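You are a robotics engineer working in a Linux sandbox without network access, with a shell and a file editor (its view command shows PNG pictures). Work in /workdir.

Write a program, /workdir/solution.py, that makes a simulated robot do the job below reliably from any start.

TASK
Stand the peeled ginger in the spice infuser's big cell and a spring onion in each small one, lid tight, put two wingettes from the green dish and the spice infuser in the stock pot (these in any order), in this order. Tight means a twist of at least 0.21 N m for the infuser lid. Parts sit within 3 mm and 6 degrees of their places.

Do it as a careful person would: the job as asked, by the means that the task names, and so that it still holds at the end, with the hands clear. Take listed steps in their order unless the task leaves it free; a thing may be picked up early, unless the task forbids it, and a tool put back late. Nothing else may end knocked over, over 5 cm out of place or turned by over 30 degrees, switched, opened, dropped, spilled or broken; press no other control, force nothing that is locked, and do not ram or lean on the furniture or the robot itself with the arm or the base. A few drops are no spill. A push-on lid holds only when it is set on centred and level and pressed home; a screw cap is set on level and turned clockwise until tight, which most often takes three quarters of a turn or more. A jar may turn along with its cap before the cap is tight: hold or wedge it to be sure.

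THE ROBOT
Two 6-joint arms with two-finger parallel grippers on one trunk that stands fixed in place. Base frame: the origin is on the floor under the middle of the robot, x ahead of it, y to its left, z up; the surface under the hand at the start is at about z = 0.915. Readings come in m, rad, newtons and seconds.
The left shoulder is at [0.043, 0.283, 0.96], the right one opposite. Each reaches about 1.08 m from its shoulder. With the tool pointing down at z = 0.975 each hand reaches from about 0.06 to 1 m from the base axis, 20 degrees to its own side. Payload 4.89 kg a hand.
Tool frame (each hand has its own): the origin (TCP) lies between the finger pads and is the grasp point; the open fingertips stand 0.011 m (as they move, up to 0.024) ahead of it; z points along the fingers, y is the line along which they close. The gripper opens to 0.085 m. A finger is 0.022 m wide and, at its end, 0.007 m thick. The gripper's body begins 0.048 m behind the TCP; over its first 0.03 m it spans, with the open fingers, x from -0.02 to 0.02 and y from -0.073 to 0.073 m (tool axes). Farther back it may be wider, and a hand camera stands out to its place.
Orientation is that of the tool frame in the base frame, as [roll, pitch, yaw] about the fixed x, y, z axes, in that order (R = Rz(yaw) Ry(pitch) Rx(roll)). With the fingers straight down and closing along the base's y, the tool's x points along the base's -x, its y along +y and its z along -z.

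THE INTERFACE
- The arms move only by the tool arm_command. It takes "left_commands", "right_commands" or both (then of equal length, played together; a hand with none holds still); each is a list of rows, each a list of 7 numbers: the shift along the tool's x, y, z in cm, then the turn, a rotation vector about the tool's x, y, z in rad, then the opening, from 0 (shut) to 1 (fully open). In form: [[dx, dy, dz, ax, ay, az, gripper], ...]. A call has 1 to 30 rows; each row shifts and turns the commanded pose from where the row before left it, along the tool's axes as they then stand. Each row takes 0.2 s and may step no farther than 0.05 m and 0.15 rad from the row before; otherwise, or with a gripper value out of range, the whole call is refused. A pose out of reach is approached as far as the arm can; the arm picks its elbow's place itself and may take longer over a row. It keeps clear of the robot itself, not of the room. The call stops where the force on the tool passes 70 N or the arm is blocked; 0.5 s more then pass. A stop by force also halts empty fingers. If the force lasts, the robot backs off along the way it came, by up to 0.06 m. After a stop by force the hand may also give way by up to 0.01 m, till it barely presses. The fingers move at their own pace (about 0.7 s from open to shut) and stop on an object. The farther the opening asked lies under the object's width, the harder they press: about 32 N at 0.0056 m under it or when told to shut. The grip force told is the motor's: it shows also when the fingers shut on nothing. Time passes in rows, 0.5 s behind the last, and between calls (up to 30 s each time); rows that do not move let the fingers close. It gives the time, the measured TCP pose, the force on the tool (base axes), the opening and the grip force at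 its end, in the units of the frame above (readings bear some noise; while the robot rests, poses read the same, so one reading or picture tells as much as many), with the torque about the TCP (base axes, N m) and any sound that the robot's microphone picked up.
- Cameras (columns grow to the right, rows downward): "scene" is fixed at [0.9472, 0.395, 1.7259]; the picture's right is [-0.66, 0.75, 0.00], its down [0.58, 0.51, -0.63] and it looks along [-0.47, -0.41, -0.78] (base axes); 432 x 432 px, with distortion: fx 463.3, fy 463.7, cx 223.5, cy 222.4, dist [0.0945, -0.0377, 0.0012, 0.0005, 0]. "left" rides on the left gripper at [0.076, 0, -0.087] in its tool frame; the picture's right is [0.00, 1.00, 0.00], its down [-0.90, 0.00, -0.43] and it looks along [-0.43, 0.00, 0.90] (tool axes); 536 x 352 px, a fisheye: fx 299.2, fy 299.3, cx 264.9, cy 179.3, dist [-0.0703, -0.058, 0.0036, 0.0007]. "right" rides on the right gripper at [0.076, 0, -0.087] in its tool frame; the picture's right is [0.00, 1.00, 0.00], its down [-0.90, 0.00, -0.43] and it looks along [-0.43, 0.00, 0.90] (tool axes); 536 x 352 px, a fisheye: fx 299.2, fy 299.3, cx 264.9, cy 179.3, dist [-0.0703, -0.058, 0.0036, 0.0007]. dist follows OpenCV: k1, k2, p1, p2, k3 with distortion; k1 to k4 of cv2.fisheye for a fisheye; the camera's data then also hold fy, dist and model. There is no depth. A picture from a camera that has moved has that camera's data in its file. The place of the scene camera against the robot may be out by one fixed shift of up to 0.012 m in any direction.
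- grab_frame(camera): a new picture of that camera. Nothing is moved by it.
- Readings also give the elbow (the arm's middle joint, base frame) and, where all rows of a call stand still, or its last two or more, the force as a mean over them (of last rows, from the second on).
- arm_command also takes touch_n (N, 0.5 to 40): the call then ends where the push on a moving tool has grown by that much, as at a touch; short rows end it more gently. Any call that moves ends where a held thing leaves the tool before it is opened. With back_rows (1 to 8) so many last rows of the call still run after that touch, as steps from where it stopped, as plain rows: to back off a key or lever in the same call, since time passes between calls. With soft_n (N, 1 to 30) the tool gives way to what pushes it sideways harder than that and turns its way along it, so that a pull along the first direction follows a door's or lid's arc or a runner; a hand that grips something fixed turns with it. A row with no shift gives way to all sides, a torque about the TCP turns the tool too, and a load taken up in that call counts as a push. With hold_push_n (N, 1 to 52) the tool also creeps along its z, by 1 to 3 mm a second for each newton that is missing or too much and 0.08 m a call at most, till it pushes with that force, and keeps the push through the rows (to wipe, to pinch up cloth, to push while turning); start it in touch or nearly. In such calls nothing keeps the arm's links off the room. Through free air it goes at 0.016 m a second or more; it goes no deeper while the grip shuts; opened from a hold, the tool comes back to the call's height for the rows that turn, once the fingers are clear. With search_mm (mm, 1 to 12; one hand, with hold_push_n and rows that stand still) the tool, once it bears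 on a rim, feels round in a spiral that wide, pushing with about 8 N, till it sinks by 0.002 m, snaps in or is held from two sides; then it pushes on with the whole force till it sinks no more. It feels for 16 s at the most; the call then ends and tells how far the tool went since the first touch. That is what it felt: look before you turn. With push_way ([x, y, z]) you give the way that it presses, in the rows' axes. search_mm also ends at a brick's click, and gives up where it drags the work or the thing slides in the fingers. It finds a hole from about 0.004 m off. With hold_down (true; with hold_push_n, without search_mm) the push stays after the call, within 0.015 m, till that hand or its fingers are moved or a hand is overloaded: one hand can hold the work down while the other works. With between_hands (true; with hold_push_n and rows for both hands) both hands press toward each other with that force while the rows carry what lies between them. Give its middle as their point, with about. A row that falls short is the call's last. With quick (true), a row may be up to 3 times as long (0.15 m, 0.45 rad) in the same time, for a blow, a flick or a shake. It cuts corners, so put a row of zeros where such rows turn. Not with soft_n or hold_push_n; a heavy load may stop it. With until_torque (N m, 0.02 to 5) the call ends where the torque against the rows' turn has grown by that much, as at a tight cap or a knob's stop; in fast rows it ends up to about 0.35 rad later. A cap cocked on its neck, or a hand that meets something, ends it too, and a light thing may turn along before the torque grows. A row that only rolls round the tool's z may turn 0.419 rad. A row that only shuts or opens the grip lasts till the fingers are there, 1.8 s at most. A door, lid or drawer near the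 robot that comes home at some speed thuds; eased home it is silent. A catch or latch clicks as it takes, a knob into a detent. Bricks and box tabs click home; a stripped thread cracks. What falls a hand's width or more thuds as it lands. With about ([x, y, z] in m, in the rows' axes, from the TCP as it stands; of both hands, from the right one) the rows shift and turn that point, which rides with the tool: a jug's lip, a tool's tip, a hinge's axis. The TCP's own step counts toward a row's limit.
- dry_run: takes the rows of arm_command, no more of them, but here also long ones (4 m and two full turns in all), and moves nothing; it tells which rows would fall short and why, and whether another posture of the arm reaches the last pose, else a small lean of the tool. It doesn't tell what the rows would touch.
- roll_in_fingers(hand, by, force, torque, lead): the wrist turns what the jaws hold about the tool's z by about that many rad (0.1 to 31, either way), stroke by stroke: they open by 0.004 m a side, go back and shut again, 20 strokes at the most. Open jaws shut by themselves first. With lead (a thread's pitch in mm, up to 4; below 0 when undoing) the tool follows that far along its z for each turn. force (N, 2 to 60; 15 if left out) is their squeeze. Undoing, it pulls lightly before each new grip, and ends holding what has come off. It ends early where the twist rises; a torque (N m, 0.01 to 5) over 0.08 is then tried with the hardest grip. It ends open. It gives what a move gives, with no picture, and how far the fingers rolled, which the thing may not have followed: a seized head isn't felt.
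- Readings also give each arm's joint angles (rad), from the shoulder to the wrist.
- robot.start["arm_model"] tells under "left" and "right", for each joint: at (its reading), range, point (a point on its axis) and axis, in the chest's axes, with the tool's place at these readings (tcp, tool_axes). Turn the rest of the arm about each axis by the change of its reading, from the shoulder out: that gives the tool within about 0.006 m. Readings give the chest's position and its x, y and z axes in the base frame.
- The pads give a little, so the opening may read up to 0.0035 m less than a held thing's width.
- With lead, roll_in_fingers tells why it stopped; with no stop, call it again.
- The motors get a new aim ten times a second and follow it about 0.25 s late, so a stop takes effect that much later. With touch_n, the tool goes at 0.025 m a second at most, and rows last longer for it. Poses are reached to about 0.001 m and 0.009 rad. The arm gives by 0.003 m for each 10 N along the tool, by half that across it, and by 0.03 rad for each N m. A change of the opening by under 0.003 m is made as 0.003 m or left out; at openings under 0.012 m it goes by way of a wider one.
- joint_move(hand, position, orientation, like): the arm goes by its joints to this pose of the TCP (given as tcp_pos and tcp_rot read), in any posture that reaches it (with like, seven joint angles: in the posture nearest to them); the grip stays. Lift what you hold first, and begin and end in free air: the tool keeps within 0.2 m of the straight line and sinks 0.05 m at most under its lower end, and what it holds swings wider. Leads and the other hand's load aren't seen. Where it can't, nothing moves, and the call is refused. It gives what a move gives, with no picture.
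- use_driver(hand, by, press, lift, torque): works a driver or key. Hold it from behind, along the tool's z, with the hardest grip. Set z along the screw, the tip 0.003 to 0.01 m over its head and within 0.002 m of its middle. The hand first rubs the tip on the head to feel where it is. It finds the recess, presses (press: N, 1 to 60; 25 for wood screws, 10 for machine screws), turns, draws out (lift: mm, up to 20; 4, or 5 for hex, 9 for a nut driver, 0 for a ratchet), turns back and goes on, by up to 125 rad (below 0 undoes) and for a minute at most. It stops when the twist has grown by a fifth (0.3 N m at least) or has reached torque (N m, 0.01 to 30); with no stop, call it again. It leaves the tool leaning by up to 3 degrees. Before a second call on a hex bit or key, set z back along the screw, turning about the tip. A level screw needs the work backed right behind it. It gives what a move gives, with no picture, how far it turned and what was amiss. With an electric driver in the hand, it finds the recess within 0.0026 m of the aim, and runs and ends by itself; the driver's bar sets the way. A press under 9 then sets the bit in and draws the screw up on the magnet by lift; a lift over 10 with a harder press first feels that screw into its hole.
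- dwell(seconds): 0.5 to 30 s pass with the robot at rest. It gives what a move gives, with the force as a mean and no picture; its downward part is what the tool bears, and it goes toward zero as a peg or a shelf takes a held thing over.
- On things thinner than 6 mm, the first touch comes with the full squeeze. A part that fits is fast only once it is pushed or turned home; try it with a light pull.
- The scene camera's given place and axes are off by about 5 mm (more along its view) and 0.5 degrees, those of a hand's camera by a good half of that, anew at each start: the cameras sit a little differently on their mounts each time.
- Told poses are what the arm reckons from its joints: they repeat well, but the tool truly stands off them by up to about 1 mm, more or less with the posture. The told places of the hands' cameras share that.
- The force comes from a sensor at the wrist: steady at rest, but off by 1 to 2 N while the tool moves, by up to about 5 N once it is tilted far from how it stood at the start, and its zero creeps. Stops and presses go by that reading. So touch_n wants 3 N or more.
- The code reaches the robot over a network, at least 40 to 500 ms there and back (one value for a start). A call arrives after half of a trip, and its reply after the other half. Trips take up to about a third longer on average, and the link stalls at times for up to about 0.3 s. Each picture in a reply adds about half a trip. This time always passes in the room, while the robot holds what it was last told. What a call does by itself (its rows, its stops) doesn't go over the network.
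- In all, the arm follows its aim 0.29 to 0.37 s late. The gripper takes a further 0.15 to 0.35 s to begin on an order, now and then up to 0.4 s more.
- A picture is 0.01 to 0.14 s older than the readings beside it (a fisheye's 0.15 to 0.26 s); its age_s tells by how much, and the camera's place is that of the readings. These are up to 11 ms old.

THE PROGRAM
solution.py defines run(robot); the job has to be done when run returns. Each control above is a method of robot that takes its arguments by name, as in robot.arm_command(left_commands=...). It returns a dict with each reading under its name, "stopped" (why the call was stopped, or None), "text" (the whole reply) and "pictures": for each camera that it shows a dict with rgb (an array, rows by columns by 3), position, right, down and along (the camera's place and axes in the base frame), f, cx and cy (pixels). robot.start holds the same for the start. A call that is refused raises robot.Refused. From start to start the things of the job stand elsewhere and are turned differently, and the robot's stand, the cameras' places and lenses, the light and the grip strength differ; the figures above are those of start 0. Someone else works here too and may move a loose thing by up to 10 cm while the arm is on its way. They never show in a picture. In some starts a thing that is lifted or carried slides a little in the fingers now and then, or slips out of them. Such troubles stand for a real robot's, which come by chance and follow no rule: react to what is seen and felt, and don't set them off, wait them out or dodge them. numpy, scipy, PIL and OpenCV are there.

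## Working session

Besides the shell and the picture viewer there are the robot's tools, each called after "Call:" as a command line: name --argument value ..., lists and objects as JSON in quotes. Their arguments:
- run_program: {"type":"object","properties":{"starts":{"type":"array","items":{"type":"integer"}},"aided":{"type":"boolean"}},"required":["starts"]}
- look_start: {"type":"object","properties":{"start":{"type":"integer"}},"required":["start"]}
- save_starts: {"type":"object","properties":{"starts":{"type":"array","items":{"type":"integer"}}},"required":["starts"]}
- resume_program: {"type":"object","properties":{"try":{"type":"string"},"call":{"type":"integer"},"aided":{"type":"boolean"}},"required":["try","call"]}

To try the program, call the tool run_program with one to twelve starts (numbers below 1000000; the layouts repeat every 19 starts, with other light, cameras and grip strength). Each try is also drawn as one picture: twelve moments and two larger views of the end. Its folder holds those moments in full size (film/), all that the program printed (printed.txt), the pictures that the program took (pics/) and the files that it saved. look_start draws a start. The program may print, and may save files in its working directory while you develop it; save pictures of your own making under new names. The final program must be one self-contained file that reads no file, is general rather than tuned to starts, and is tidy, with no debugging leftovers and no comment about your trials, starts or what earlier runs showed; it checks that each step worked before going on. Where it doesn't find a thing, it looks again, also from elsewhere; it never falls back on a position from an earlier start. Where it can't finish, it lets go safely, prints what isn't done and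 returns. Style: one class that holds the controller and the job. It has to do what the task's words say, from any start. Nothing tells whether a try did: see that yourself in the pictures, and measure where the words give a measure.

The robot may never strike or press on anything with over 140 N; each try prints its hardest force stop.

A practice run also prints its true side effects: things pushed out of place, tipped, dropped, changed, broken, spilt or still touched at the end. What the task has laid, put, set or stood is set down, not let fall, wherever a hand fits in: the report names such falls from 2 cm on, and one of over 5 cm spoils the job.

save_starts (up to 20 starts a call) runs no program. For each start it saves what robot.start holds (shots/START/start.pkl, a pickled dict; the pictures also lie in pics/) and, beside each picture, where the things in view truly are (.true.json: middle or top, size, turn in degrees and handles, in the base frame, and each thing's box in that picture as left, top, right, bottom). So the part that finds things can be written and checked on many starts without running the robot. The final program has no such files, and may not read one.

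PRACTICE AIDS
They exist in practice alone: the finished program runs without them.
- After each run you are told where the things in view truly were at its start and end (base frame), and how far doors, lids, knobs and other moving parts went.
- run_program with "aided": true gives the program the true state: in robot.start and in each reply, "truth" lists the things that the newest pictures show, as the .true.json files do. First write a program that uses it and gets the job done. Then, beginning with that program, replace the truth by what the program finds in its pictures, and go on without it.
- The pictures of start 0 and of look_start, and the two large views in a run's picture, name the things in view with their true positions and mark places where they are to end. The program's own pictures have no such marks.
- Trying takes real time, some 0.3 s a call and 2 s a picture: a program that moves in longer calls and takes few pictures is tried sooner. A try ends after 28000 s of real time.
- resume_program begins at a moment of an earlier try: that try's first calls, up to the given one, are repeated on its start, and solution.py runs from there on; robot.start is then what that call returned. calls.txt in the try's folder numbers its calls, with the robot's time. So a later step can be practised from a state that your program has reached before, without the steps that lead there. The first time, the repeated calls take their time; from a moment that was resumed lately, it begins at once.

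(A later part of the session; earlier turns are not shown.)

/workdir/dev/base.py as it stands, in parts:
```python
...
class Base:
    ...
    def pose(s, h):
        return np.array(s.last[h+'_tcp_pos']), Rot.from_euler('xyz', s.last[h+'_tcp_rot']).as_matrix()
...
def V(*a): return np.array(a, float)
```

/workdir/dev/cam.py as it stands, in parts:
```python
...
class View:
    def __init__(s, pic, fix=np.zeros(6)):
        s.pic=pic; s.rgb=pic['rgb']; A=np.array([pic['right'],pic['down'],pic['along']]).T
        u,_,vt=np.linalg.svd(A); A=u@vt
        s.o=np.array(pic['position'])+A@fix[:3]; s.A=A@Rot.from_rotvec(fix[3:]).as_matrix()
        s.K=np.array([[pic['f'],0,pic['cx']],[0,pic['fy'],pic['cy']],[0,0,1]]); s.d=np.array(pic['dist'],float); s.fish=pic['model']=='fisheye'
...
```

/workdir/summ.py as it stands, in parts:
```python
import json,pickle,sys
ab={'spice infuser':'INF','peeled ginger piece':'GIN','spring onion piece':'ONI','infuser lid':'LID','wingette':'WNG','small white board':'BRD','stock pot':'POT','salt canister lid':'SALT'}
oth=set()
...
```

View /workdir/pics/m.png

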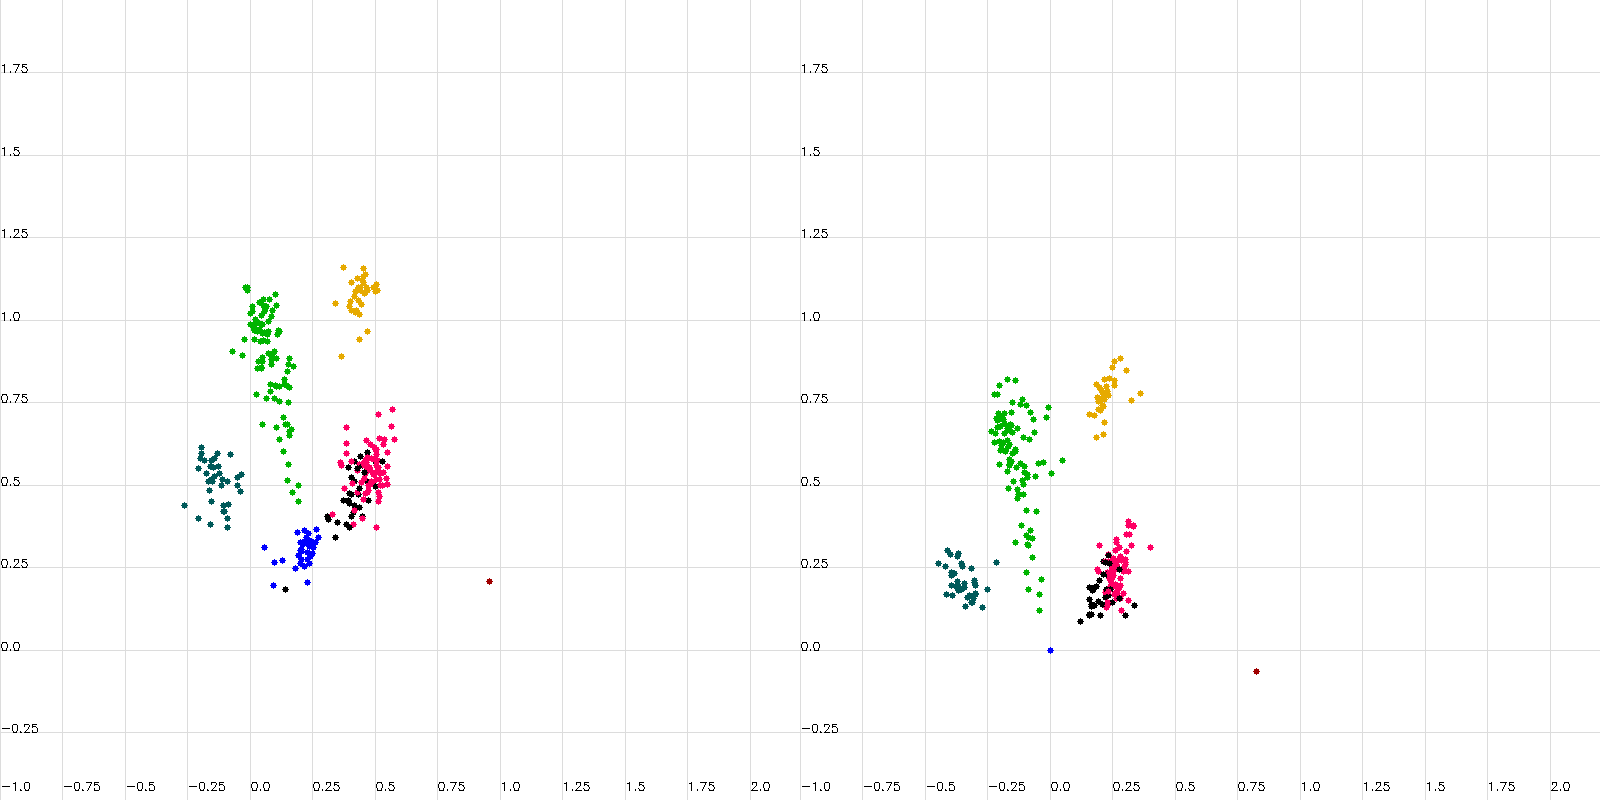

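View /workdir/pics/m2.png

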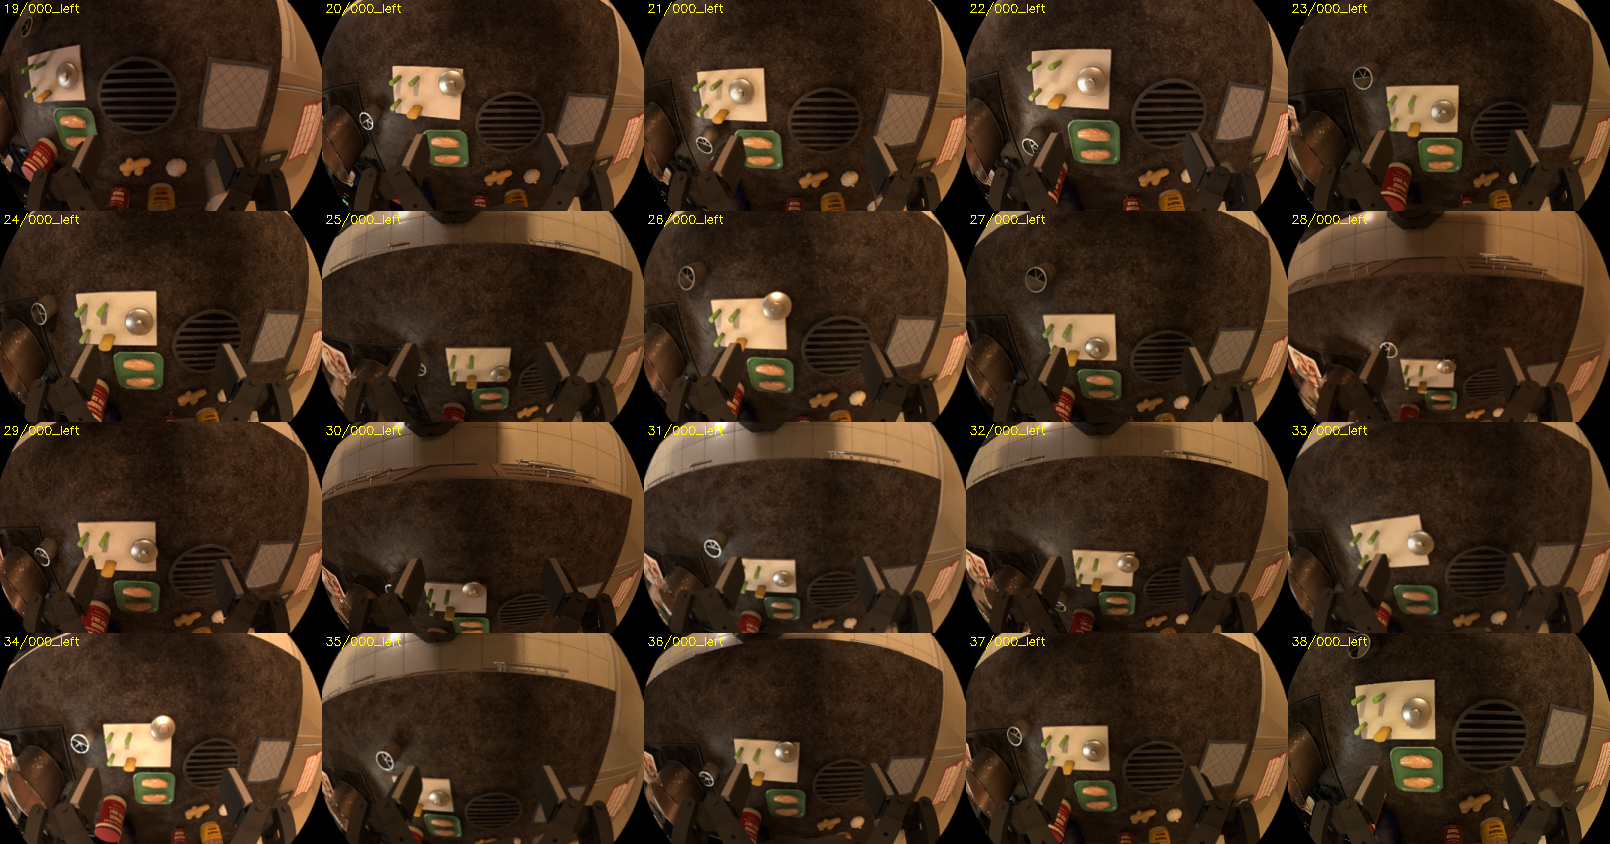

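```bash
cd /workdir; cat > dev/p1_head.py <<'E'
"""Fill the spice infuser, screw its lid tight, and put it and two wingettes in the stock pot.

The left hand works at the board and the dish. The right hand holds the infuser
against the final twist and serves the pot. Lengths are in m, angles in rad.
"""
from itertools import combinations, product
from types import SimpleNamespace as Record

import cv2
import numpy as np
from scipy import ndimage
from scipy.optimize import least_squares, minimize
from scipy.spatial.transform import Rotation

# Heights in the base frame.
COUNTER = 0.915
BOARD = COUNTER + 0.008
DISH_FLOOR = COUNTER + 0.005
DIVIDERS = COUNTER + 0.052
RIM = COUNTER + 0.060
LID_LOOSE = COUNTER + 0.054
LID_TIGHT = COUNTER + 0.051
POT_FLOOR = COUNTER + 0.005
POT_RIM = COUNTER + 0.175
CANISTER_TOP = COUNTER + 0.151
HOVER = COUNTER + 0.118

# Sizes of the things.
INFUSER_RADIUS = 0.027
LID_RADIUS, SKIRT_HEIGHT = 0.030, 0.0115
KNOB_RADIUS, LID_HEIGHT = 0.011, 0.028
POT_RADIUS = 0.119
PIECE_LENGTH = 0.049
PIECE_RADII = {'ginger': (0.008, 0.015), 'onion': (0.0065, 0.0065)}
WINGETTE_RADII = (0.038, 0.017, 0.011)

# Each cell: what goes in, its bearing from the middle small cell, its distance from the axis.
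CELLS = [('ginger', np.pi, 0.0118), ('onion', -np.pi / 3, 0.0166),
         ('onion', 0.0, 0.0166), ('onion', np.pi / 3, 0.0166)]

UP = np.array([0.0, 0.0, 1.0])


# ---------------------------------------------------------------- geometry

def at(xy, z):
    return np.array([xy[0], xy[1], z], float)


def heading(angle):
    return np.stack([np.cos(angle), np.sin(angle)], -1)


def bearing(vector):
    return np.arctan2(vector[1], vector[0])


def gap(a, b):
    return float(np.hypot(a[0] - b[0], a[1] - b[1]))


def wrap(angle, period=2 * np.pi):
    return (angle + period / 2) % period - period / 2


def turned(vector):
    return Rotation.from_rotvec(vector).as_matrix()


def turn_between(first, second):
    return Rotation.from_matrix(first.T @ second).as_rotvec()


def circle(radius, z=0.0, count=48):
    ring = heading(np.arange(count) * 2 * np.pi / count) * radius
    return np.c_[ring, np.full(count, z)]


def grid(centre, z, half, step):
    """Points of a level square; rows run along x and columns along y."""
    ticks = np.arange(-round(half / step), round(half / step) + 1) * step
    x, y = np.meshgrid(centre[0] + ticks, centre[1] + ticks, indexing='ij')
    return np.stack([x, y, np.full_like(x, z)], -1)


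def tool_axes(yaw, lean=(0.0, 0.0)):
    """Fingers down, the camera looking toward yaw, the fingertips swung toward lean."""
    return turned([lean[1], -lean[0], 0]) @ turned(UP * yaw) @ np.diag([-1.0, 1.0, -1.0])


def yaw_and_lean(axes):
    z = axes[:, 2]
    lean = heading(bearing(z)) * np.arctan2(np.hypot(z[0], z[1]), -z[2])
    return bearing(-turned([-lean[1], lean[0], 0]) @ axes[:, 0]), lean


def fingertip(opening):
    """How far the fingertips stand ahead of the TCP."""
    return np.sqrt(0.0572 ** 2 - (opening / 2 - 0.0062) ** 2) - 0.0332


def arm_base(hand):
    return np.array([0.06, 0.42 if hand == 'left' else -0.42, 0.96])


def posture(hand, position, axes):
    """The arm's azimuth, its stretch from shoulder to wrist, and its last joint's roll."""
    wrist = position - 0.242 * axes[:, 2] - arm_base(hand)
    aside = 0.134 if hand == 'left' else -0.134
    azimuth = bearing(wrist) + np.arcsin(aside / max(np.hypot(*wrist[:2]), 0.14))
    across = at(heading(azimuth + np.pi / 2), 0)
    link = np.cross(axes[:, 2], across)
    link /= np.linalg.norm(link)
    stretch = np.linalg.norm(wrist - 0.1 * link + aside * across)
    return azimuth, stretch, np.arctan2(-link @ axes[:, 1], -link @ axes[:, 0])


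def reaches(hand, position, axes):
    _, stretch, roll = posture(hand, position, axes)
    return 0.22 < stretch < 0.805 and abs(roll) < 2.95


def hand_balls(opening):
    """The hand as balls (x, y, z, radius) in the tool frame."""
    tip = fingertip(opening)
    balls = [(0, 0, z, 0.046) for z in (-0.11, -0.15, -0.19, -0.24)]
    balls += [(0, 0, -0.07, 0.025), (0.083, 0, -0.1, 0.028), (0.055, 0, -0.12, 0.02)]
    for side in (-1, 1):
        balls += [(x, side * (opening / 2 + 0.004), tip - back, 0.005)
                  for x in (-0.007, 0.007) for back in (0.004, 0.018, 0.032)]
        balls += [(0, side * (opening / 2 + 0.01), tip - 0.052, 0.017),
                  (0, side * (0.033 + 0.27 * opening), -0.042, 0.019),
                  (0, side * 0.052, -0.066, 0.022), (0, side * 0.026, -0.07, 0.025)]
    return np.array(balls)


def clearance(balls, position, axes, things):
    """The least gap between the balls and things, each taken as an upright cylinder."""
    points = position + balls[:, :3] @ axes.T
    least = 1.0
    for thing in things:
        out = np.hypot(*(points[:, :2] - thing.xy).T) - thing.radius
        over = points[:, 2] - thing.top
        apart = np.where((out > 0) & (over > 0), np.hypot(out, over), np.maximum(out, over))
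        least = min(least, (apart - balls[:, 3]).min())
    return least


E
cat > dev/p2_vision.py <<'E'
# ---------------------------------------------------------------- cameras

def mounted(view, mount):
    """The view with its camera shifted and turned by mount, in the camera's own axes."""
    return Record(**{**vars(view), 'origin': view.origin + view.axes @ mount[:3],
                     'axes': view.axes @ turned(mount[3:])})


def make_view(picture, mount=None, tool=None):
    """A picture with its camera, its colour measures and the pixels that no finger hides."""
    axes = np.array([picture[name] for name in ('right', 'down', 'along')]).T
    colour = cv2.GaussianBlur(np.asarray(picture['rgb'], np.float32), (0, 0), 0.7)
    red, green, blue = np.log(colour + 4).transpose(2, 0, 1)
    view = Record(origin=np.array(picture['position'], float),
                  axes=Rotation.from_matrix(axes).as_matrix(),
                  matrix=np.array([[picture['f'], 0, picture['cx']],
                                   [0, picture['fy'], picture['cy']], [0, 0, 1]], float),
                  dist=np.array(picture['dist'], float), fisheye=picture['model'] == 'fisheye',
                  light=np.log(colour.mean(2) + 8), warm=red - green,
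                  tint=2 * green - red - blue, tool=tool)
    if mount is not None:
        view = mounted(view, mount)
    rows, columns = np.indices(red.shape)
    view.clear = np.float32(np.hypot(columns - picture['cx'], rows - picture['cy'])
                            < 0.85 * picture['f'])
    if tool is not None:
        tip, half = fingertip(tool.opening), tool.opening / 2
        boxes = [((-0.013, 0.013), (half - 0.001, half + 0.01), (tip + 0.001, tip - 0.05)),
                 ((-0.02, 0.02), (half - 0.004, half + 0.04), (tip - 0.036, -0.05)),
                 ((-0.02, 0.02), (0, 0.078), (-0.04, -0.075))]
        for box, side in product(boxes, (-1, 1)):
            corners = np.array(list(product(*box))) * [1, side, 1]
            outline = project(view, tool.position + corners @ tool.axes.T)
            cv2.fillConvexPoly(view.clear, cv2.convexHull(np.int32(outline.round())), 0)
    return view


def project(view, points):
    x, y, z = np.moveaxis((points - view.origin) @ view.axes, -1, 0)
    k = view.dist
    if view.fisheye:
        radius = np.hypot(x, y) + 1e-12
        angle = np.minimum(np.arctan2(radius, z), 1.2)
        scale = angle * np.polyval([*k[::-1], 1], angle ** 2) / radius
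        u, v = x * scale, y * scale
    else:
        x, y = x / z, y / z
        square = np.minimum(x * x + y * y, 1.0)
        scale = np.polyval([k[4], k[1], k[0], 1], square)
        u = x * scale + 2 * k[2] * x * y + k[3] * (square + 2 * x * x)
        v = y * scale + 2 * k[3] * x * y + k[2] * (square + 2 * y * y)
    return np.stack([u, v], -1) * np.diag(view.matrix)[:2] + view.matrix[:2, 2]


def on_plane(view, pixels, z):
    undistort = cv2.fisheye.undistortPoints if view.fisheye else cv2.undistortPoints
    flat = undistort(np.array(pixels, float).reshape(-1, 1, 2), view.matrix, view.dist)[:, 0]
    rays = np.c_[flat, np.ones(len(flat))] @ view.axes.T
    return view.origin + rays * (z - view.origin[2]) / np.minimum(rays[:, 2:], -0.05)


def sample(image, pixels):
    flat = pixels.reshape(-1, 2)
    values = ndimage.map_coordinates(np.asarray(image, np.float32), flat.T[::-1], order=1)
    return values.reshape(pixels.shape[:-1])


def grain_matches(views, centre, reach):
    """Pixel pairs at which two views show the same patch of the counter's grain."""
    step, half = 0.0008, 16
    points = grid(centre, COUNTER, 0.14, step)
    grains, usable, matches = [], [], []
    for view in views:
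        pixels = project(view, points)
        light = sample(view.light, pixels)
        grain = cv2.GaussianBlur(light, (0, 0), 0.8) - cv2.GaussianBlur(light, (0, 0), 5)
        grains.append(np.clip(grain, -0.15, 0.15))
        usable.append(ndimage.minimum_filter(sample(view.clear, pixels), 2 * half + 9) > 0.9)
    wide = half + reach
    spots = range(wide, len(points) - wide, 20)
    for i, j in combinations(range(len(views)), 2):
        first, second = [], []
        for r, c in product(spots, spots):
            if not (usable[i][r, c] and usable[j][r, c]):
                continue
            fit = cv2.matchTemplate(grains[j][r - wide:r + wide + 1, c - wide:c + wide + 1],
                                    grains[i][r - half:r + half + 1, c - half:c + half + 1],
                                    cv2.TM_CCOEFF_NORMED)
            u, v = np.unravel_index(fit.argmax(), fit.shape)
            if fit[u, v] > 0.55 and 0 < min(u, v) and max(u, v) < 2 * reach:
                fine = [(a - b) / (2 * (a + b - 2 * m) - 1e-9)
                        for a, m, b in (fit[u - 1:u + 2, v], fit[u, v - 1:v + 2])]
                first.append(points[r, c])
                second.append(points[r, c] + at(np.add([u, v], fine) - reach, 0) * step)
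        if first:
            matches.append((i, project(views[i], np.array(first)),
                            j, project(views[j], np.array(second))))
    return matches


def find_mount(views, centre):
    """How a hand camera truly sits: the correction that makes its views of the counter agree."""
    def misfit(mount):
        moved = [mounted(view, mount) for view in views]
        apart = [on_plane(moved[i], a, COUNTER) - on_plane(moved[j], b, COUNTER)
                 for i, a, j, b in matches]
        return np.r_[np.concatenate(apart)[:, :2].ravel(), np.repeat(mount, 20) * 0.02]

    mount = np.zeros(6)
    for reach, scale in ((22, 0.0015), (4, 0.0003)):
        matches = grain_matches([mounted(view, mount) for view in views], centre, reach)
        if sum(len(match[1]) for match in matches) < 60:
            return None
        fit = least_squares(misfit, mount, loss='cauchy', f_scale=scale, x_scale=0.003, gtol=None)
        mount = fit.x
    return mount if np.median(np.abs(fit.fun)) < 0.0006 else None


# ---------------------------------------------------------------- finding things by colour

def colour_of(view, kind):
    """A picture that is positive where the view has the colour of that kind of thing."""
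    warm, tint = view.warm, view.tint
    bright = view.light - np.percentile(view.light[view.clear > 0], 30)
    tests = {'onion': (tint - 0.4, 0.22 - warm, tint + 2 * warm - 0.25),
             'ginger': (tint - 0.32, warm - 0.2),
             'dish': (tint - 0.3, 0.1 - warm, 0.7 - tint - 2 * warm),
             'board': (bright - 0.75, 0.3 - tint, 0.38 - warm),
             'canister': (warm - 0.75, -0.3 - tint),
             'wingette': (bright - 0.45, warm - 0.8 * tint - 0.27, 0.75 - warm)}
    return np.min(tests[kind], 0)


def colour_share(views, kind, points):
    """For each point, the share of the views that show it and have that colour there."""
    seen, hits = 0.0, 0.0
    for view in views:
        pixels = project(view, points)
        seen = seen + sample(view.clear, pixels)
        hits = hits + sample(view.clear * (colour_of(view, kind) > 0), pixels)
    return hits / np.maximum(seen, 1)


def find_slab(views, kind, z, sides):
    """The flat rectangular thing of that colour and size: its middle and its corners."""
    points = grid((0.7, 0.1), z, 0.45, 0.002)
    mask = np.uint8(colour_share(views, kind, points) > 0.45)
    mask = cv2.morphologyEx(mask, cv2.MORPH_OPEN, np.ones((3, 3)))
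    found = []
    for outline in cv2.findContours(mask, cv2.RETR_EXTERNAL, cv2.CHAIN_APPROX_SIMPLE)[0]:
        box = cv2.minAreaRect(np.float32(points[outline[:, 0, 1], outline[:, 0, 0], :2]))
        misfit = np.abs(np.sort(box[1]) - np.sort(sides)).max()
        if misfit < 0.03:
            found.append(Record(xy=np.array(box[0]), corners=cv2.boxPoints(box), misfit=misfit))
    return min(found, key=lambda slab: slab.misfit, default=None)


def inset(slab, xy):
    """How far the point lies inside the slab's edge."""
    return cv2.pointPolygonTest(slab.corners, (float(xy[0]), float(xy[1])), True)


def find_canister(views, near):
    """The tall red salt canister, which the hands have to keep clear of."""
    layers = np.array([grid(near, z, 0.3, 0.004) for z in np.linspace(BOARD, CANISTER_TOP, 8)])
    share = ndimage.gaussian_filter(colour_share(views, 'canister', layers).mean(0), 5)
    best = np.unravel_index(share.argmax(), share.shape)
    if share[best] < 0.3:
        return None
    return Record(kind='canister', xy=layers[0][best][:2], radius=0.048, top=CANISTER_TOP)


def blobs(view, kind):
    """Patches of that colour, each with its middle and its extent in 32 directions."""
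    score = cv2.resize(np.minimum(colour_of(view, kind), view.clear - 0.1), None, fx=2, fy=2)
    mask = cv2.morphologyEx(np.uint8(score > 0), cv2.MORPH_OPEN,
                            cv2.getStructuringElement(cv2.MORPH_ELLIPSE, (7, 7)))
    ways = circle(1, count=32)[:, :2]
    for outline in cv2.findContours(mask, cv2.RETR_EXTERNAL, cv2.CHAIN_APPROX_NONE)[0]:
        if cv2.contourArea(outline) > 120:
            pixels = outline[:, 0] / 2 - 0.25
            yield Record(middle=pixels.mean(0), ways=ways, extent=(pixels @ ways.T).max(0))


def outline_misfit(view, blob, kind, centre, axes):
    """By how many pixels a piece in that pose stands out over the blob, in each direction."""
    ends = [circle(np.array(PIECE_RADII[kind]), z * PIECE_LENGTH / 2, 32) for z in (-1, 1)]
    pixels = project(view, centre + np.concatenate(ends) @ axes.T)
    return (pixels @ blob.ways.T).max(0) - blob.extent


def find_pieces(view, kind, ground):
    """Pieces of ginger or onion, standing or lying; ground(xy) is the height under them."""
    thin = PIECE_RADII[kind][0]
    pieces = []
    for blob in blobs(view, kind):
        fits = []
        for standing, yaw in product((True, False), (0.0, 1.0, 2.0)):
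            rise = PIECE_LENGTH / 2 if standing else thin
            tipped = np.eye(3) if standing else turned([0, np.pi / 2, 0])
            floor = ground(on_plane(view, blob.middle, BOARD + rise)[0])

            def misfit(x):
                apart = outline_misfit(view, blob, kind, at(x, floor + rise),
                                       turned(UP * x[2]) @ tipped)
                return np.r_[apart + x[3], 2 * x[3]]

            guess = [*on_plane(view, blob.middle, floor + rise)[0, :2], yaw, 0]
            fit = least_squares(misfit, guess, loss='soft_l1', x_scale=[1e-3, 1e-3, 0.1, 1],
                                max_nfev=25)
            pixel = np.linalg.norm(at(fit.x, floor) - view.origin) / view.matrix[0, 0]
            fits.append(Record(kind=kind, xy=fit.x[:2], yaw=wrap(fit.x[2], np.pi), floor=floor,
                               standing=standing, top=floor + 2 * rise,
                               radius=PIECE_RADII[kind][1] if standing else PIECE_LENGTH / 2,
                               misfit=pixel * np.sqrt(np.mean(fit.fun ** 2))))
        best = min(fits, key=lambda piece: piece.misfit * (1 if piece.standing else 1.5))
        if best.misfit < 0.0016:
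            pieces.append(best)
    return pieces


def find_held_piece(view, kind, centre, axes):
    """Where a piece sits in the fingers, given where it should: both in the tool frame."""
    tool = view.tool
    pinch = UP * (fingertip(tool.opening) - 0.004)

    def slid(x):
        swing = turned([x[4], x[3], 0])
        return pinch + swing @ (centre - pinch) + x[:3], swing @ axes

    def misfit(x, blob, weights, spread):
        middle, turn = slid(x)
        apart = outline_misfit(view, blob, kind, tool.position + tool.axes @ middle,
                               tool.axes @ turn)
        return np.r_[(apart + x[5]) * weights, x / spread]

    fits = []
    expected = project(view, tool.position + tool.axes @ centre)
    spread = np.array([0.003, 0.001, 0.002, 0.08, 0.01, 0.7])
    for blob in blobs(view, kind):
        if np.linalg.norm(blob.middle - expected) < 50:
            weights = np.where(blob.ways[:, 1] > 0.1, 0.5, 1.0)
            fits.append(least_squares(misfit, np.zeros(6), args=(blob, weights, spread),
                                      loss='soft_l1', x_scale=spread))
    best = min(fits, key=lambda fit: fit.cost, default=None)
    return slid(best.x) if best is not None and best.cost < 25 else None


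def find_wingettes(view, near, half):
    """Wingettes round a place, the most wingette-like first."""
    step, (long, wide, _) = 0.001, WINGETTE_RADII
    points = grid(near, COUNTER + 0.018, half + 0.05, step)
    flesh = np.float32(colour_share([view], 'wingette', points))
    offsets = grid((0, 0), 0, 0.052, step)[..., :2]
    yaws = np.radians(np.arange(-90, 90, 4))
    scores = []
    for yaw in yaws:
        along, across = offsets @ heading(yaw), offsets @ heading(yaw + np.pi / 2)
        body = np.abs(along / long) ** 2.4 + np.abs(across / wide) ** 2.4 < 1
        halo = (np.hypot(along / (long + 0.012), across / (wide + 0.012)) < 1) & ~body
        scores.append(cv2.filter2D(flesh, -1, np.float32(body / body.sum() - halo / halo.sum())))
    return [Record(kind='wingette', xy=points[spot][:2], score=score,
                   yaw=yaws[np.argmax([layer[spot] for layer in scores])])
            for spot, score in peaks(np.max(scores, 0), 25, 0.5)]


# ---------------------------------------------------------------- finding things by their edges

def peaks(score, apart, least):
    """Local maxima over least with their scores, the highest first."""
    spots = np.argwhere((score == ndimage.maximum_filter(score, 2 * apart + 1)) & (score > least))
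    return sorted(((tuple(spot), score[tuple(spot)]) for spot in spots), key=lambda p: -p[1])


def ring_places(views, near, half, z, inner, outer, step):
    """Middles of level rings whose edges lie between two radii, the clearest first."""
    points = grid(near, z, half + outer, step)
    offsets = grid((0, 0), 0, outer + step, step)
    radius = np.hypot(offsets[..., 0], offsets[..., 1])
    twice = 2 * np.arctan2(offsets[..., 1], offsets[..., 0])
    band = (radius >= inner) & (radius <= outer)
    total = 0.0
    for view in views:
        pixels = project(view, points)
        dx, dy = np.gradient(cv2.GaussianBlur(sample(view.light, pixels), (0, 0), 0.7))
        weight = ndimage.minimum_filter(sample(view.clear, pixels), 5) / (dx ** 2 + dy ** 2 + 0.002)
        score = sum(cv2.filter2D(part * weight, -1, np.float32(wave * band / band.sum()),
                                 borderType=cv2.BORDER_CONSTANT)
                    for part, wave in ((dx ** 2 - dy ** 2, np.cos(twice)),
                                       (2 * dx * dy, np.sin(twice))))
        slack = 2 * round((0.003 if view.fisheye else 0.015) / step) + 1
        total = total + 0.8 * ndimage.maximum_filter(score, slack) + 0.2 * score
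    return [points[spot][:2] for spot, _ in peaks(total, round(0.015 / step), 0.1)]


def contrast(view, points, others):
    """How much lighter points are than others, between -1 and 1, and 0 where hidden."""
    first, second = project(view, points), project(view, others)
    shown = sample(view.clear, first) * sample(view.clear, second) > 0.99
    return np.tanh((sample(view.light, first) - sample(view.light, second)) / 0.3) * shown


def climb(score, guess, steps):
    """The nearby maximum of score and its value."""
    simplex = np.vstack([guess, guess + np.diag(steps)])
    fit = minimize(lambda x: -score(x), guess, method='Nelder-Mead',
                   options={'initial_simplex': simplex, 'xatol': 1e-4, 'fatol': 1e-4})
    return fit.x, -fit.fun


def fit_infuser(view, guess):
    """The open infuser by its rim and dividers; yaw points to the middle small cell."""
    def rim_score(x):
        crest = at(x, RIM) + circle(0.0255, count=72)
        return np.mean([contrast(view, crest, at(x, RIM) + circle(radius, count=72))
                        for radius in (0.0231, 0.0279)])

    starts = grid(guess, 0, 0.003, 0.0015).reshape(-1, 3)[:, :2]
    xy, rim = climb(rim_score, max(starts, key=rim_score), [0.001, 0.001])
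    ways = circle(1, count=720)[:, None]
    spokes = at(xy, DIVIDERS) + ways * np.linspace(0.005, 0.021, 17)[:, None]
    aside = np.cross(UP, ways) * 0.0016
    left, right = contrast(view, spokes, spokes + aside), contrast(view, spokes, spokes - aside)
    ridge = (np.minimum(left, right) + (left + right) / 2).mean(1) / 2
    pattern = np.mean([np.roll(ridge, 2 * degrees) for degrees in (-90, -30, 30, 90)], 0)
    pattern = ndimage.gaussian_filter1d(pattern, 3, mode='wrap')
    return Record(kind='infuser', xy=xy, yaw=wrap(np.radians(pattern.argmax() / 2)), top=RIM,
                  radius=INFUSER_RADIUS, rim=rim, dividers=pattern.max())


def find_infuser(view, near, half):
    places = ring_places([view], near, half, RIM, 0.023, 0.028, 0.0008)[:3]
    fits = [fit_infuser(view, xy) for xy in places]
    fits = [fit for fit in fits if fit.rim > 0.3 and fit.dividers > 0.1]
    return max(fits, key=lambda fit: fit.rim + fit.dividers, default=None)


def cell_place(infuser, cell):
    return infuser.xy + heading(infuser.yaw + cell[1]) * cell[2]


def cell_content(view, infuser, cell):
    """How far the top of the piece in that cell is off its place, and how far turned; or None."""
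    kind, step = cell[0], 0.0003
    points = grid(infuser.xy, DIVIDERS + 0.0005, 0.024, step).reshape(-1, 3)
    offsets = points[:, :2] - infuser.xy
    spread = np.pi / 2 if kind == 'ginger' else np.pi / 6
    inside = np.abs(wrap(bearing(offsets.T) - infuser.yaw - cell[1])) < spread
    inside &= np.hypot(*offsets.T) < 0.024
    top = points[inside & (colour_share([view], kind, points) > 0.5), :2]
    if len(top) * step ** 2 < 0.55 * np.pi * np.prod(PIECE_RADII[kind]):
        return None
    thin_way = bearing(np.linalg.eigh(np.cov(top.T))[1][:, 0])
    return Record(off=gap(top.mean(0), cell_place(infuser, cell)),
                  turn=wrap(thin_way - infuser.yaw, np.pi) if kind == 'ginger' else 0.0)


def lid_score(view, foot, axes):
    """How well the edges of the skirt and the knob show for a lid in that pose."""
    total = 0.0
    for radius, height, weight in ((LID_RADIUS, SKIRT_HEIGHT, 0.65),
                                   (KNOB_RADIUS, LID_HEIGHT - 0.001, 0.35)):
        inner, outer = (foot + circle(radius + d, height, 72) @ axes.T for d in (-0.0008, 0.0008))
        total += weight * np.mean(np.abs(contrast(view, inner, outer)) ** 0.7)
    return total


def find_lid(views, near, half, floor):
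    """The lid, knob up, at about that height. With two views, also its height and tilt."""
    def score(x):
        axes = turned([x[3], x[4], 0])
        foot = x[:3] - axes[:, 2] * SKIRT_HEIGHT
        return np.mean([lid_score(view, foot, axes) for view in views])

    z = floor + SKIRT_HEIGHT
    fits = []
    for xy in ring_places(views[-1:], near, half, z, 0.028, 0.032, 0.0008)[:2]:
        sight = (at(xy, z) - views[-1].origin) / (z - views[-1].origin[2])
        if len(views) == 1:
            starts = grid(xy, z, 0.003, 0.001).reshape(-1, 3)[:, :2]
            start = max(starts, key=lambda x: score(np.r_[x, z, 0, 0]))
            x, value = climb(lambda x: score(np.r_[x, z, 0, 0]), start, [0.001] * 2)
            fits.append((np.r_[x, z, 0, 0], value))
            continue
        tilts = np.vstack([[0, 0], circle(0.23, count=8)[:, :2]])
        starts = [max((np.r_[spot + sight * rise, tilt] for rise in (-0.008, -0.003, 0.0)
                       for spot in grid(xy, z, 0.0015, 0.0015).reshape(-1, 3)), key=score)
                  for tilt in tilts]
        for start in [starts[0]] + sorted(starts[1:], key=score)[-2:]:
            fits.append(climb(score, start, [0.001, 0.001, 0.002, 0.05, 0.05]))
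    x, value = max(fits, key=lambda fit: fit[1], default=(None, 0))
    if value < 0.4:
        return None
    axes = turned([x[3], x[4], 0])
    foot = x[:3] - axes[:, 2] * SKIRT_HEIGHT
    return Record(kind='lid', xy=foot[:2], foot=foot, axes=axes, tilt=np.hypot(*x[3:]),
                  radius=LID_RADIUS + 0.001, top=foot[2] + LID_HEIGHT, score=value)


def find_pot(views, near, half):
    """The stock pot by its rim, as the last view shows it."""
    def rim_score(x):
        rings = [at(x, POT_RIM) + circle(radius, count=180)
                 for radius in np.arange(0.118, 0.131, 0.002)]
        return np.abs(contrast(views[-1], np.array(rings[:-1]), np.array(rings[1:]))).mean()

    places = ring_places(views, near, half, POT_RIM, 0.119, 0.129, 0.002)
    if not places:
        return None
    xy, score = climb(rim_score, places[0], [0.002, 0.002])
    if score < 0.12:
        return None
    return Record(kind='pot', xy=xy, radius=0.13, top=POT_RIM, score=score)


E
cat > dev/vt.py <<'E'
import pickle,sys,json,time,glob
exec(open('/workdir/dev/p1_head.py').read()+open('/workdir/dev/p2_vision.py').read())
np.set_printoptions(precision=4,suppress=True,linewidth=200)
def mv(p,mount=None):
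    return make_view(p,mount,Record(position=p['tcp'],axes=p['R'],opening=p['w']) if 'tcp' in p else None)
def tr(p,name): return [t for t in p['truth'] if t['name']==name and 'centre' in t]
def save(fn,im): cv2.imwrite(fn,np.ascontiguousarray(im[...,::-1]) if im.ndim==3 else im)
def mont(ims,c):
    ims=ims+[ims[0]*0]*(-len(ims)%c); return np.vstack([np.hstack(ims[i:i+c]) for i in range(0,len(ims),c)])
def start_views(i):
    st=pickle.load(open(f'/workdir/shots/{i}/start.pkl','rb')); V={}
    for c in ['scene','left','right']:
        V[c]=make_view(st['pictures'][c],None,None if c=='scene' else Record(position=np.array(st[c+'_tcp_pos']),axes=Rotation.from_euler('xyz',st[c+'_tcp_rot']).as_matrix(),opening=0.085))
    T=[t for j in (i%19,i%19+19) for c in V for t in json.load(open(f'/workdir/shots/{j}/pics/000_{c}.true.json'))['things']]
    return V,T
E
cat > /tmp/a.py <<'E'
exec(open('/workdir/dev/vt.py').read())
for run,c in (('004_start1',(0.423,0)),('005_start0',(0.4,0))):
    S=pickle.load(open(f'runs/{run}/shots.pkl','rb'))
    t=time.time(); M=find_mount([mv(p) for p in S if p['tag']=='cal'],c); print(M*1000,time.time()-t)
    for p in S:
        v=mv(p,M); t=time.time()
        if p['tag'] in('inf','inf pre','over','after') and not(run<'005' and p['tag']=='after'):
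            T=tr(p,'spice infuser')[0]; f=find_infuser(v,T['centre'],0.1)
            print(p['tag'],f and ((f.xy-T['centre'][:2])*1000,round(np.degrees(f.yaw)-T['yaw'],1),round(f.rim,2),round(float(f.dividers),2),[(lambda r: r and (round(r.off*1000,1),round(np.degrees(r.turn))))(cell_content(v,f,c)) for c in CELLS]),round(time.time()-t,1))
        if p['tag'] in('pre','lid'):
            for k,n in (('ginger','peeled ginger piece'),('onion','spring onion piece')):
                for f in find_pieces(v,k,lambda xy:BOARD):
                    T=min(tr(p,n),key=lambda t:gap(t['centre'],f.xy)); print('  ',k,f.standing,np.round((f.xy-T['centre'][:2])*1000,1),round(np.degrees(f.yaw)-T['yaw']) if k=='ginger' else '',round(f.misfit*1000,2),round(gap(f.xy,p['tcp']),2),end=';')
            print(round(time.time()-t,1))
        if p['tag']=='over':
            k='ginger' if p['w']>0.014 else 'onion'
            f=find_held_piece(v,k,UP*(0.024-0.008+0.0245),turned(UP*np.pi/2))
            T=max(tr(p,'peeled ginger piece')+tr(p,'spring onion piece'),key=lambda t:t['centre'][2])
            print('  held',f and (f[0]*1000,f[1][:,2]),p['R'].T@(T['centre']-p['tcp'])*1000)
    L=[p for p in S if p['tag']=='lid']
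    for a in ([0],[1],[2],[0,1],[1,2]) if L else []:
        t=time.time(); f=find_lid([mv(L[i],M) for i in a],(0.55,0.15),0.1,BOARD); print(f.foot,f.tilt,f.score,time.time()-t)
E
python3 /tmp/a.py 2>&1 | sed 's/np.float..//g; s/array//g'
```

```text
[  0.3194  -0.0926   0.2413  -8.2939  12.4376 -24.3343] 1.5257518291473389
inf (([ 0.0191, -0.2085]), (-56.5), (0.94), 0.39, [None, None, None, None]) 0.3
inf (([-0.9872,  0.0079]), (59.5), (0.99), 0.41, [None, None, None, None]) 0.2
inf (([-1.3388,  1.0113]), (-62.0), (0.98), 0.51, [None, None, None, None]) 0.2
0.6
   onion False [ 13.7 -13.7]  1.28 0.17;   onion True [ 2.4 -0. ]  0.75 0.08;   onion True [ 3.3 -1.1]  0.57 0.14;0.3
   ginger True [1.8 2.4] 3 0.36 0.11;   onion True [2.5 0.8]  0.13 0.08;0.6
[0.559  0.1496 0.923 ] 0.0 0.7245623469352722 0.11521387100219727
[0.5588 0.149  0.923 ] 0.0 0.6468590497970581 0.10741043090820312
[0.5596 0.1485 0.923 ] 0.0 0.6877618432044983 0.11372661590576172
[0.5588 0.1494 0.9229] 0.029064907832020658 0.6956549882888794 1.6290061473846436
[0.5603 0.1499 0.9207] 0.10808611112503377 0.6712864637374878 2.0381839275360107
[ 2.216   1.1121 -2.6627 -0.8666 -2.6866  0.6765] 1.3176848888397217
inf pre (([-0.7875, -0.2624]), (-1.0), (0.98), 0.49, [None, None, None, None]) 0.2
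inf (([-1.6012,  0.3427]), (58.5), (0.98), 0.39, [None, None, None, None]) 0.2
   ginger True [-1.1 -0.1] 3 0.54 0.0;   onion True [-1.7 -3.7]  0.96 0.06;   onion True [-3.7 -2.6]  0.79 0.08;1.1
over (([-1.48  ,  0.7858]), (-3.5), (0.71), 0.41, [(6.9, 12), None, None, None]) 0.2
  held (([ 0.3359, -0.4143, 42.5721]), ([ 0.0072, -0.0043,  1.    ])) [ 0.2151  0.7618 40.5057]
after (([-1.3245,  0.4364]), (-2.5), (0.9), 0.58, [(3.2, 2), None, None, None]) 0.2
   onion False [  5.2 -16.7]  1.06 0.07;   onion True [-0.6 -1.8]  0.73 0.0;1.0
over (([-1.4531,  0.3131]), (-2.0), (0.91), 0.67, [(2.7, -2), (0.3, 0), None, None]) 0.2
  held None [-0.3696  1.0237 40.0052]
after (([-1.5623,  0.5919]), (-1.5), (0.99), 0.62, [(2.6, -2), (0.4, 0), None, None]) 0.2
   onion True [ 1.6 -0.6]  0.69 0.07;   onion True [ 0.8 -0.2]  0.84 0.0;0.4
over (([-1.6211,  0.5683]), (58.0), (0.91), 0.44, [(5.6, -34), (2.5, 0), None, None]) 0.2
  held None [ 0.6773  0.4189 40.1983]
after (([-1.662 ,  0.2994]), (-0.5), (0.99), 0.39, [(2.5, 0), (0.8, 0), (0.4, 0), None]) 0.1
   onion True [0.3 0.5]  1.0 0.0;0.3
over (([-1.3627,  0.3097]), (0.5), (0.89), 0.59, [(2.2, 0), (1.4, 0), (0.8, 0), (1.5, 0)]) 0.2
  held None [ 0.9719 -0.9871 42.0058]
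after (([-0.6696, -0.3856]), (1.0), (0.97), 0.42, [(2.4, -1), (1.4, 0), (1.0, 0), (0.8, 0)]) 0.1
```

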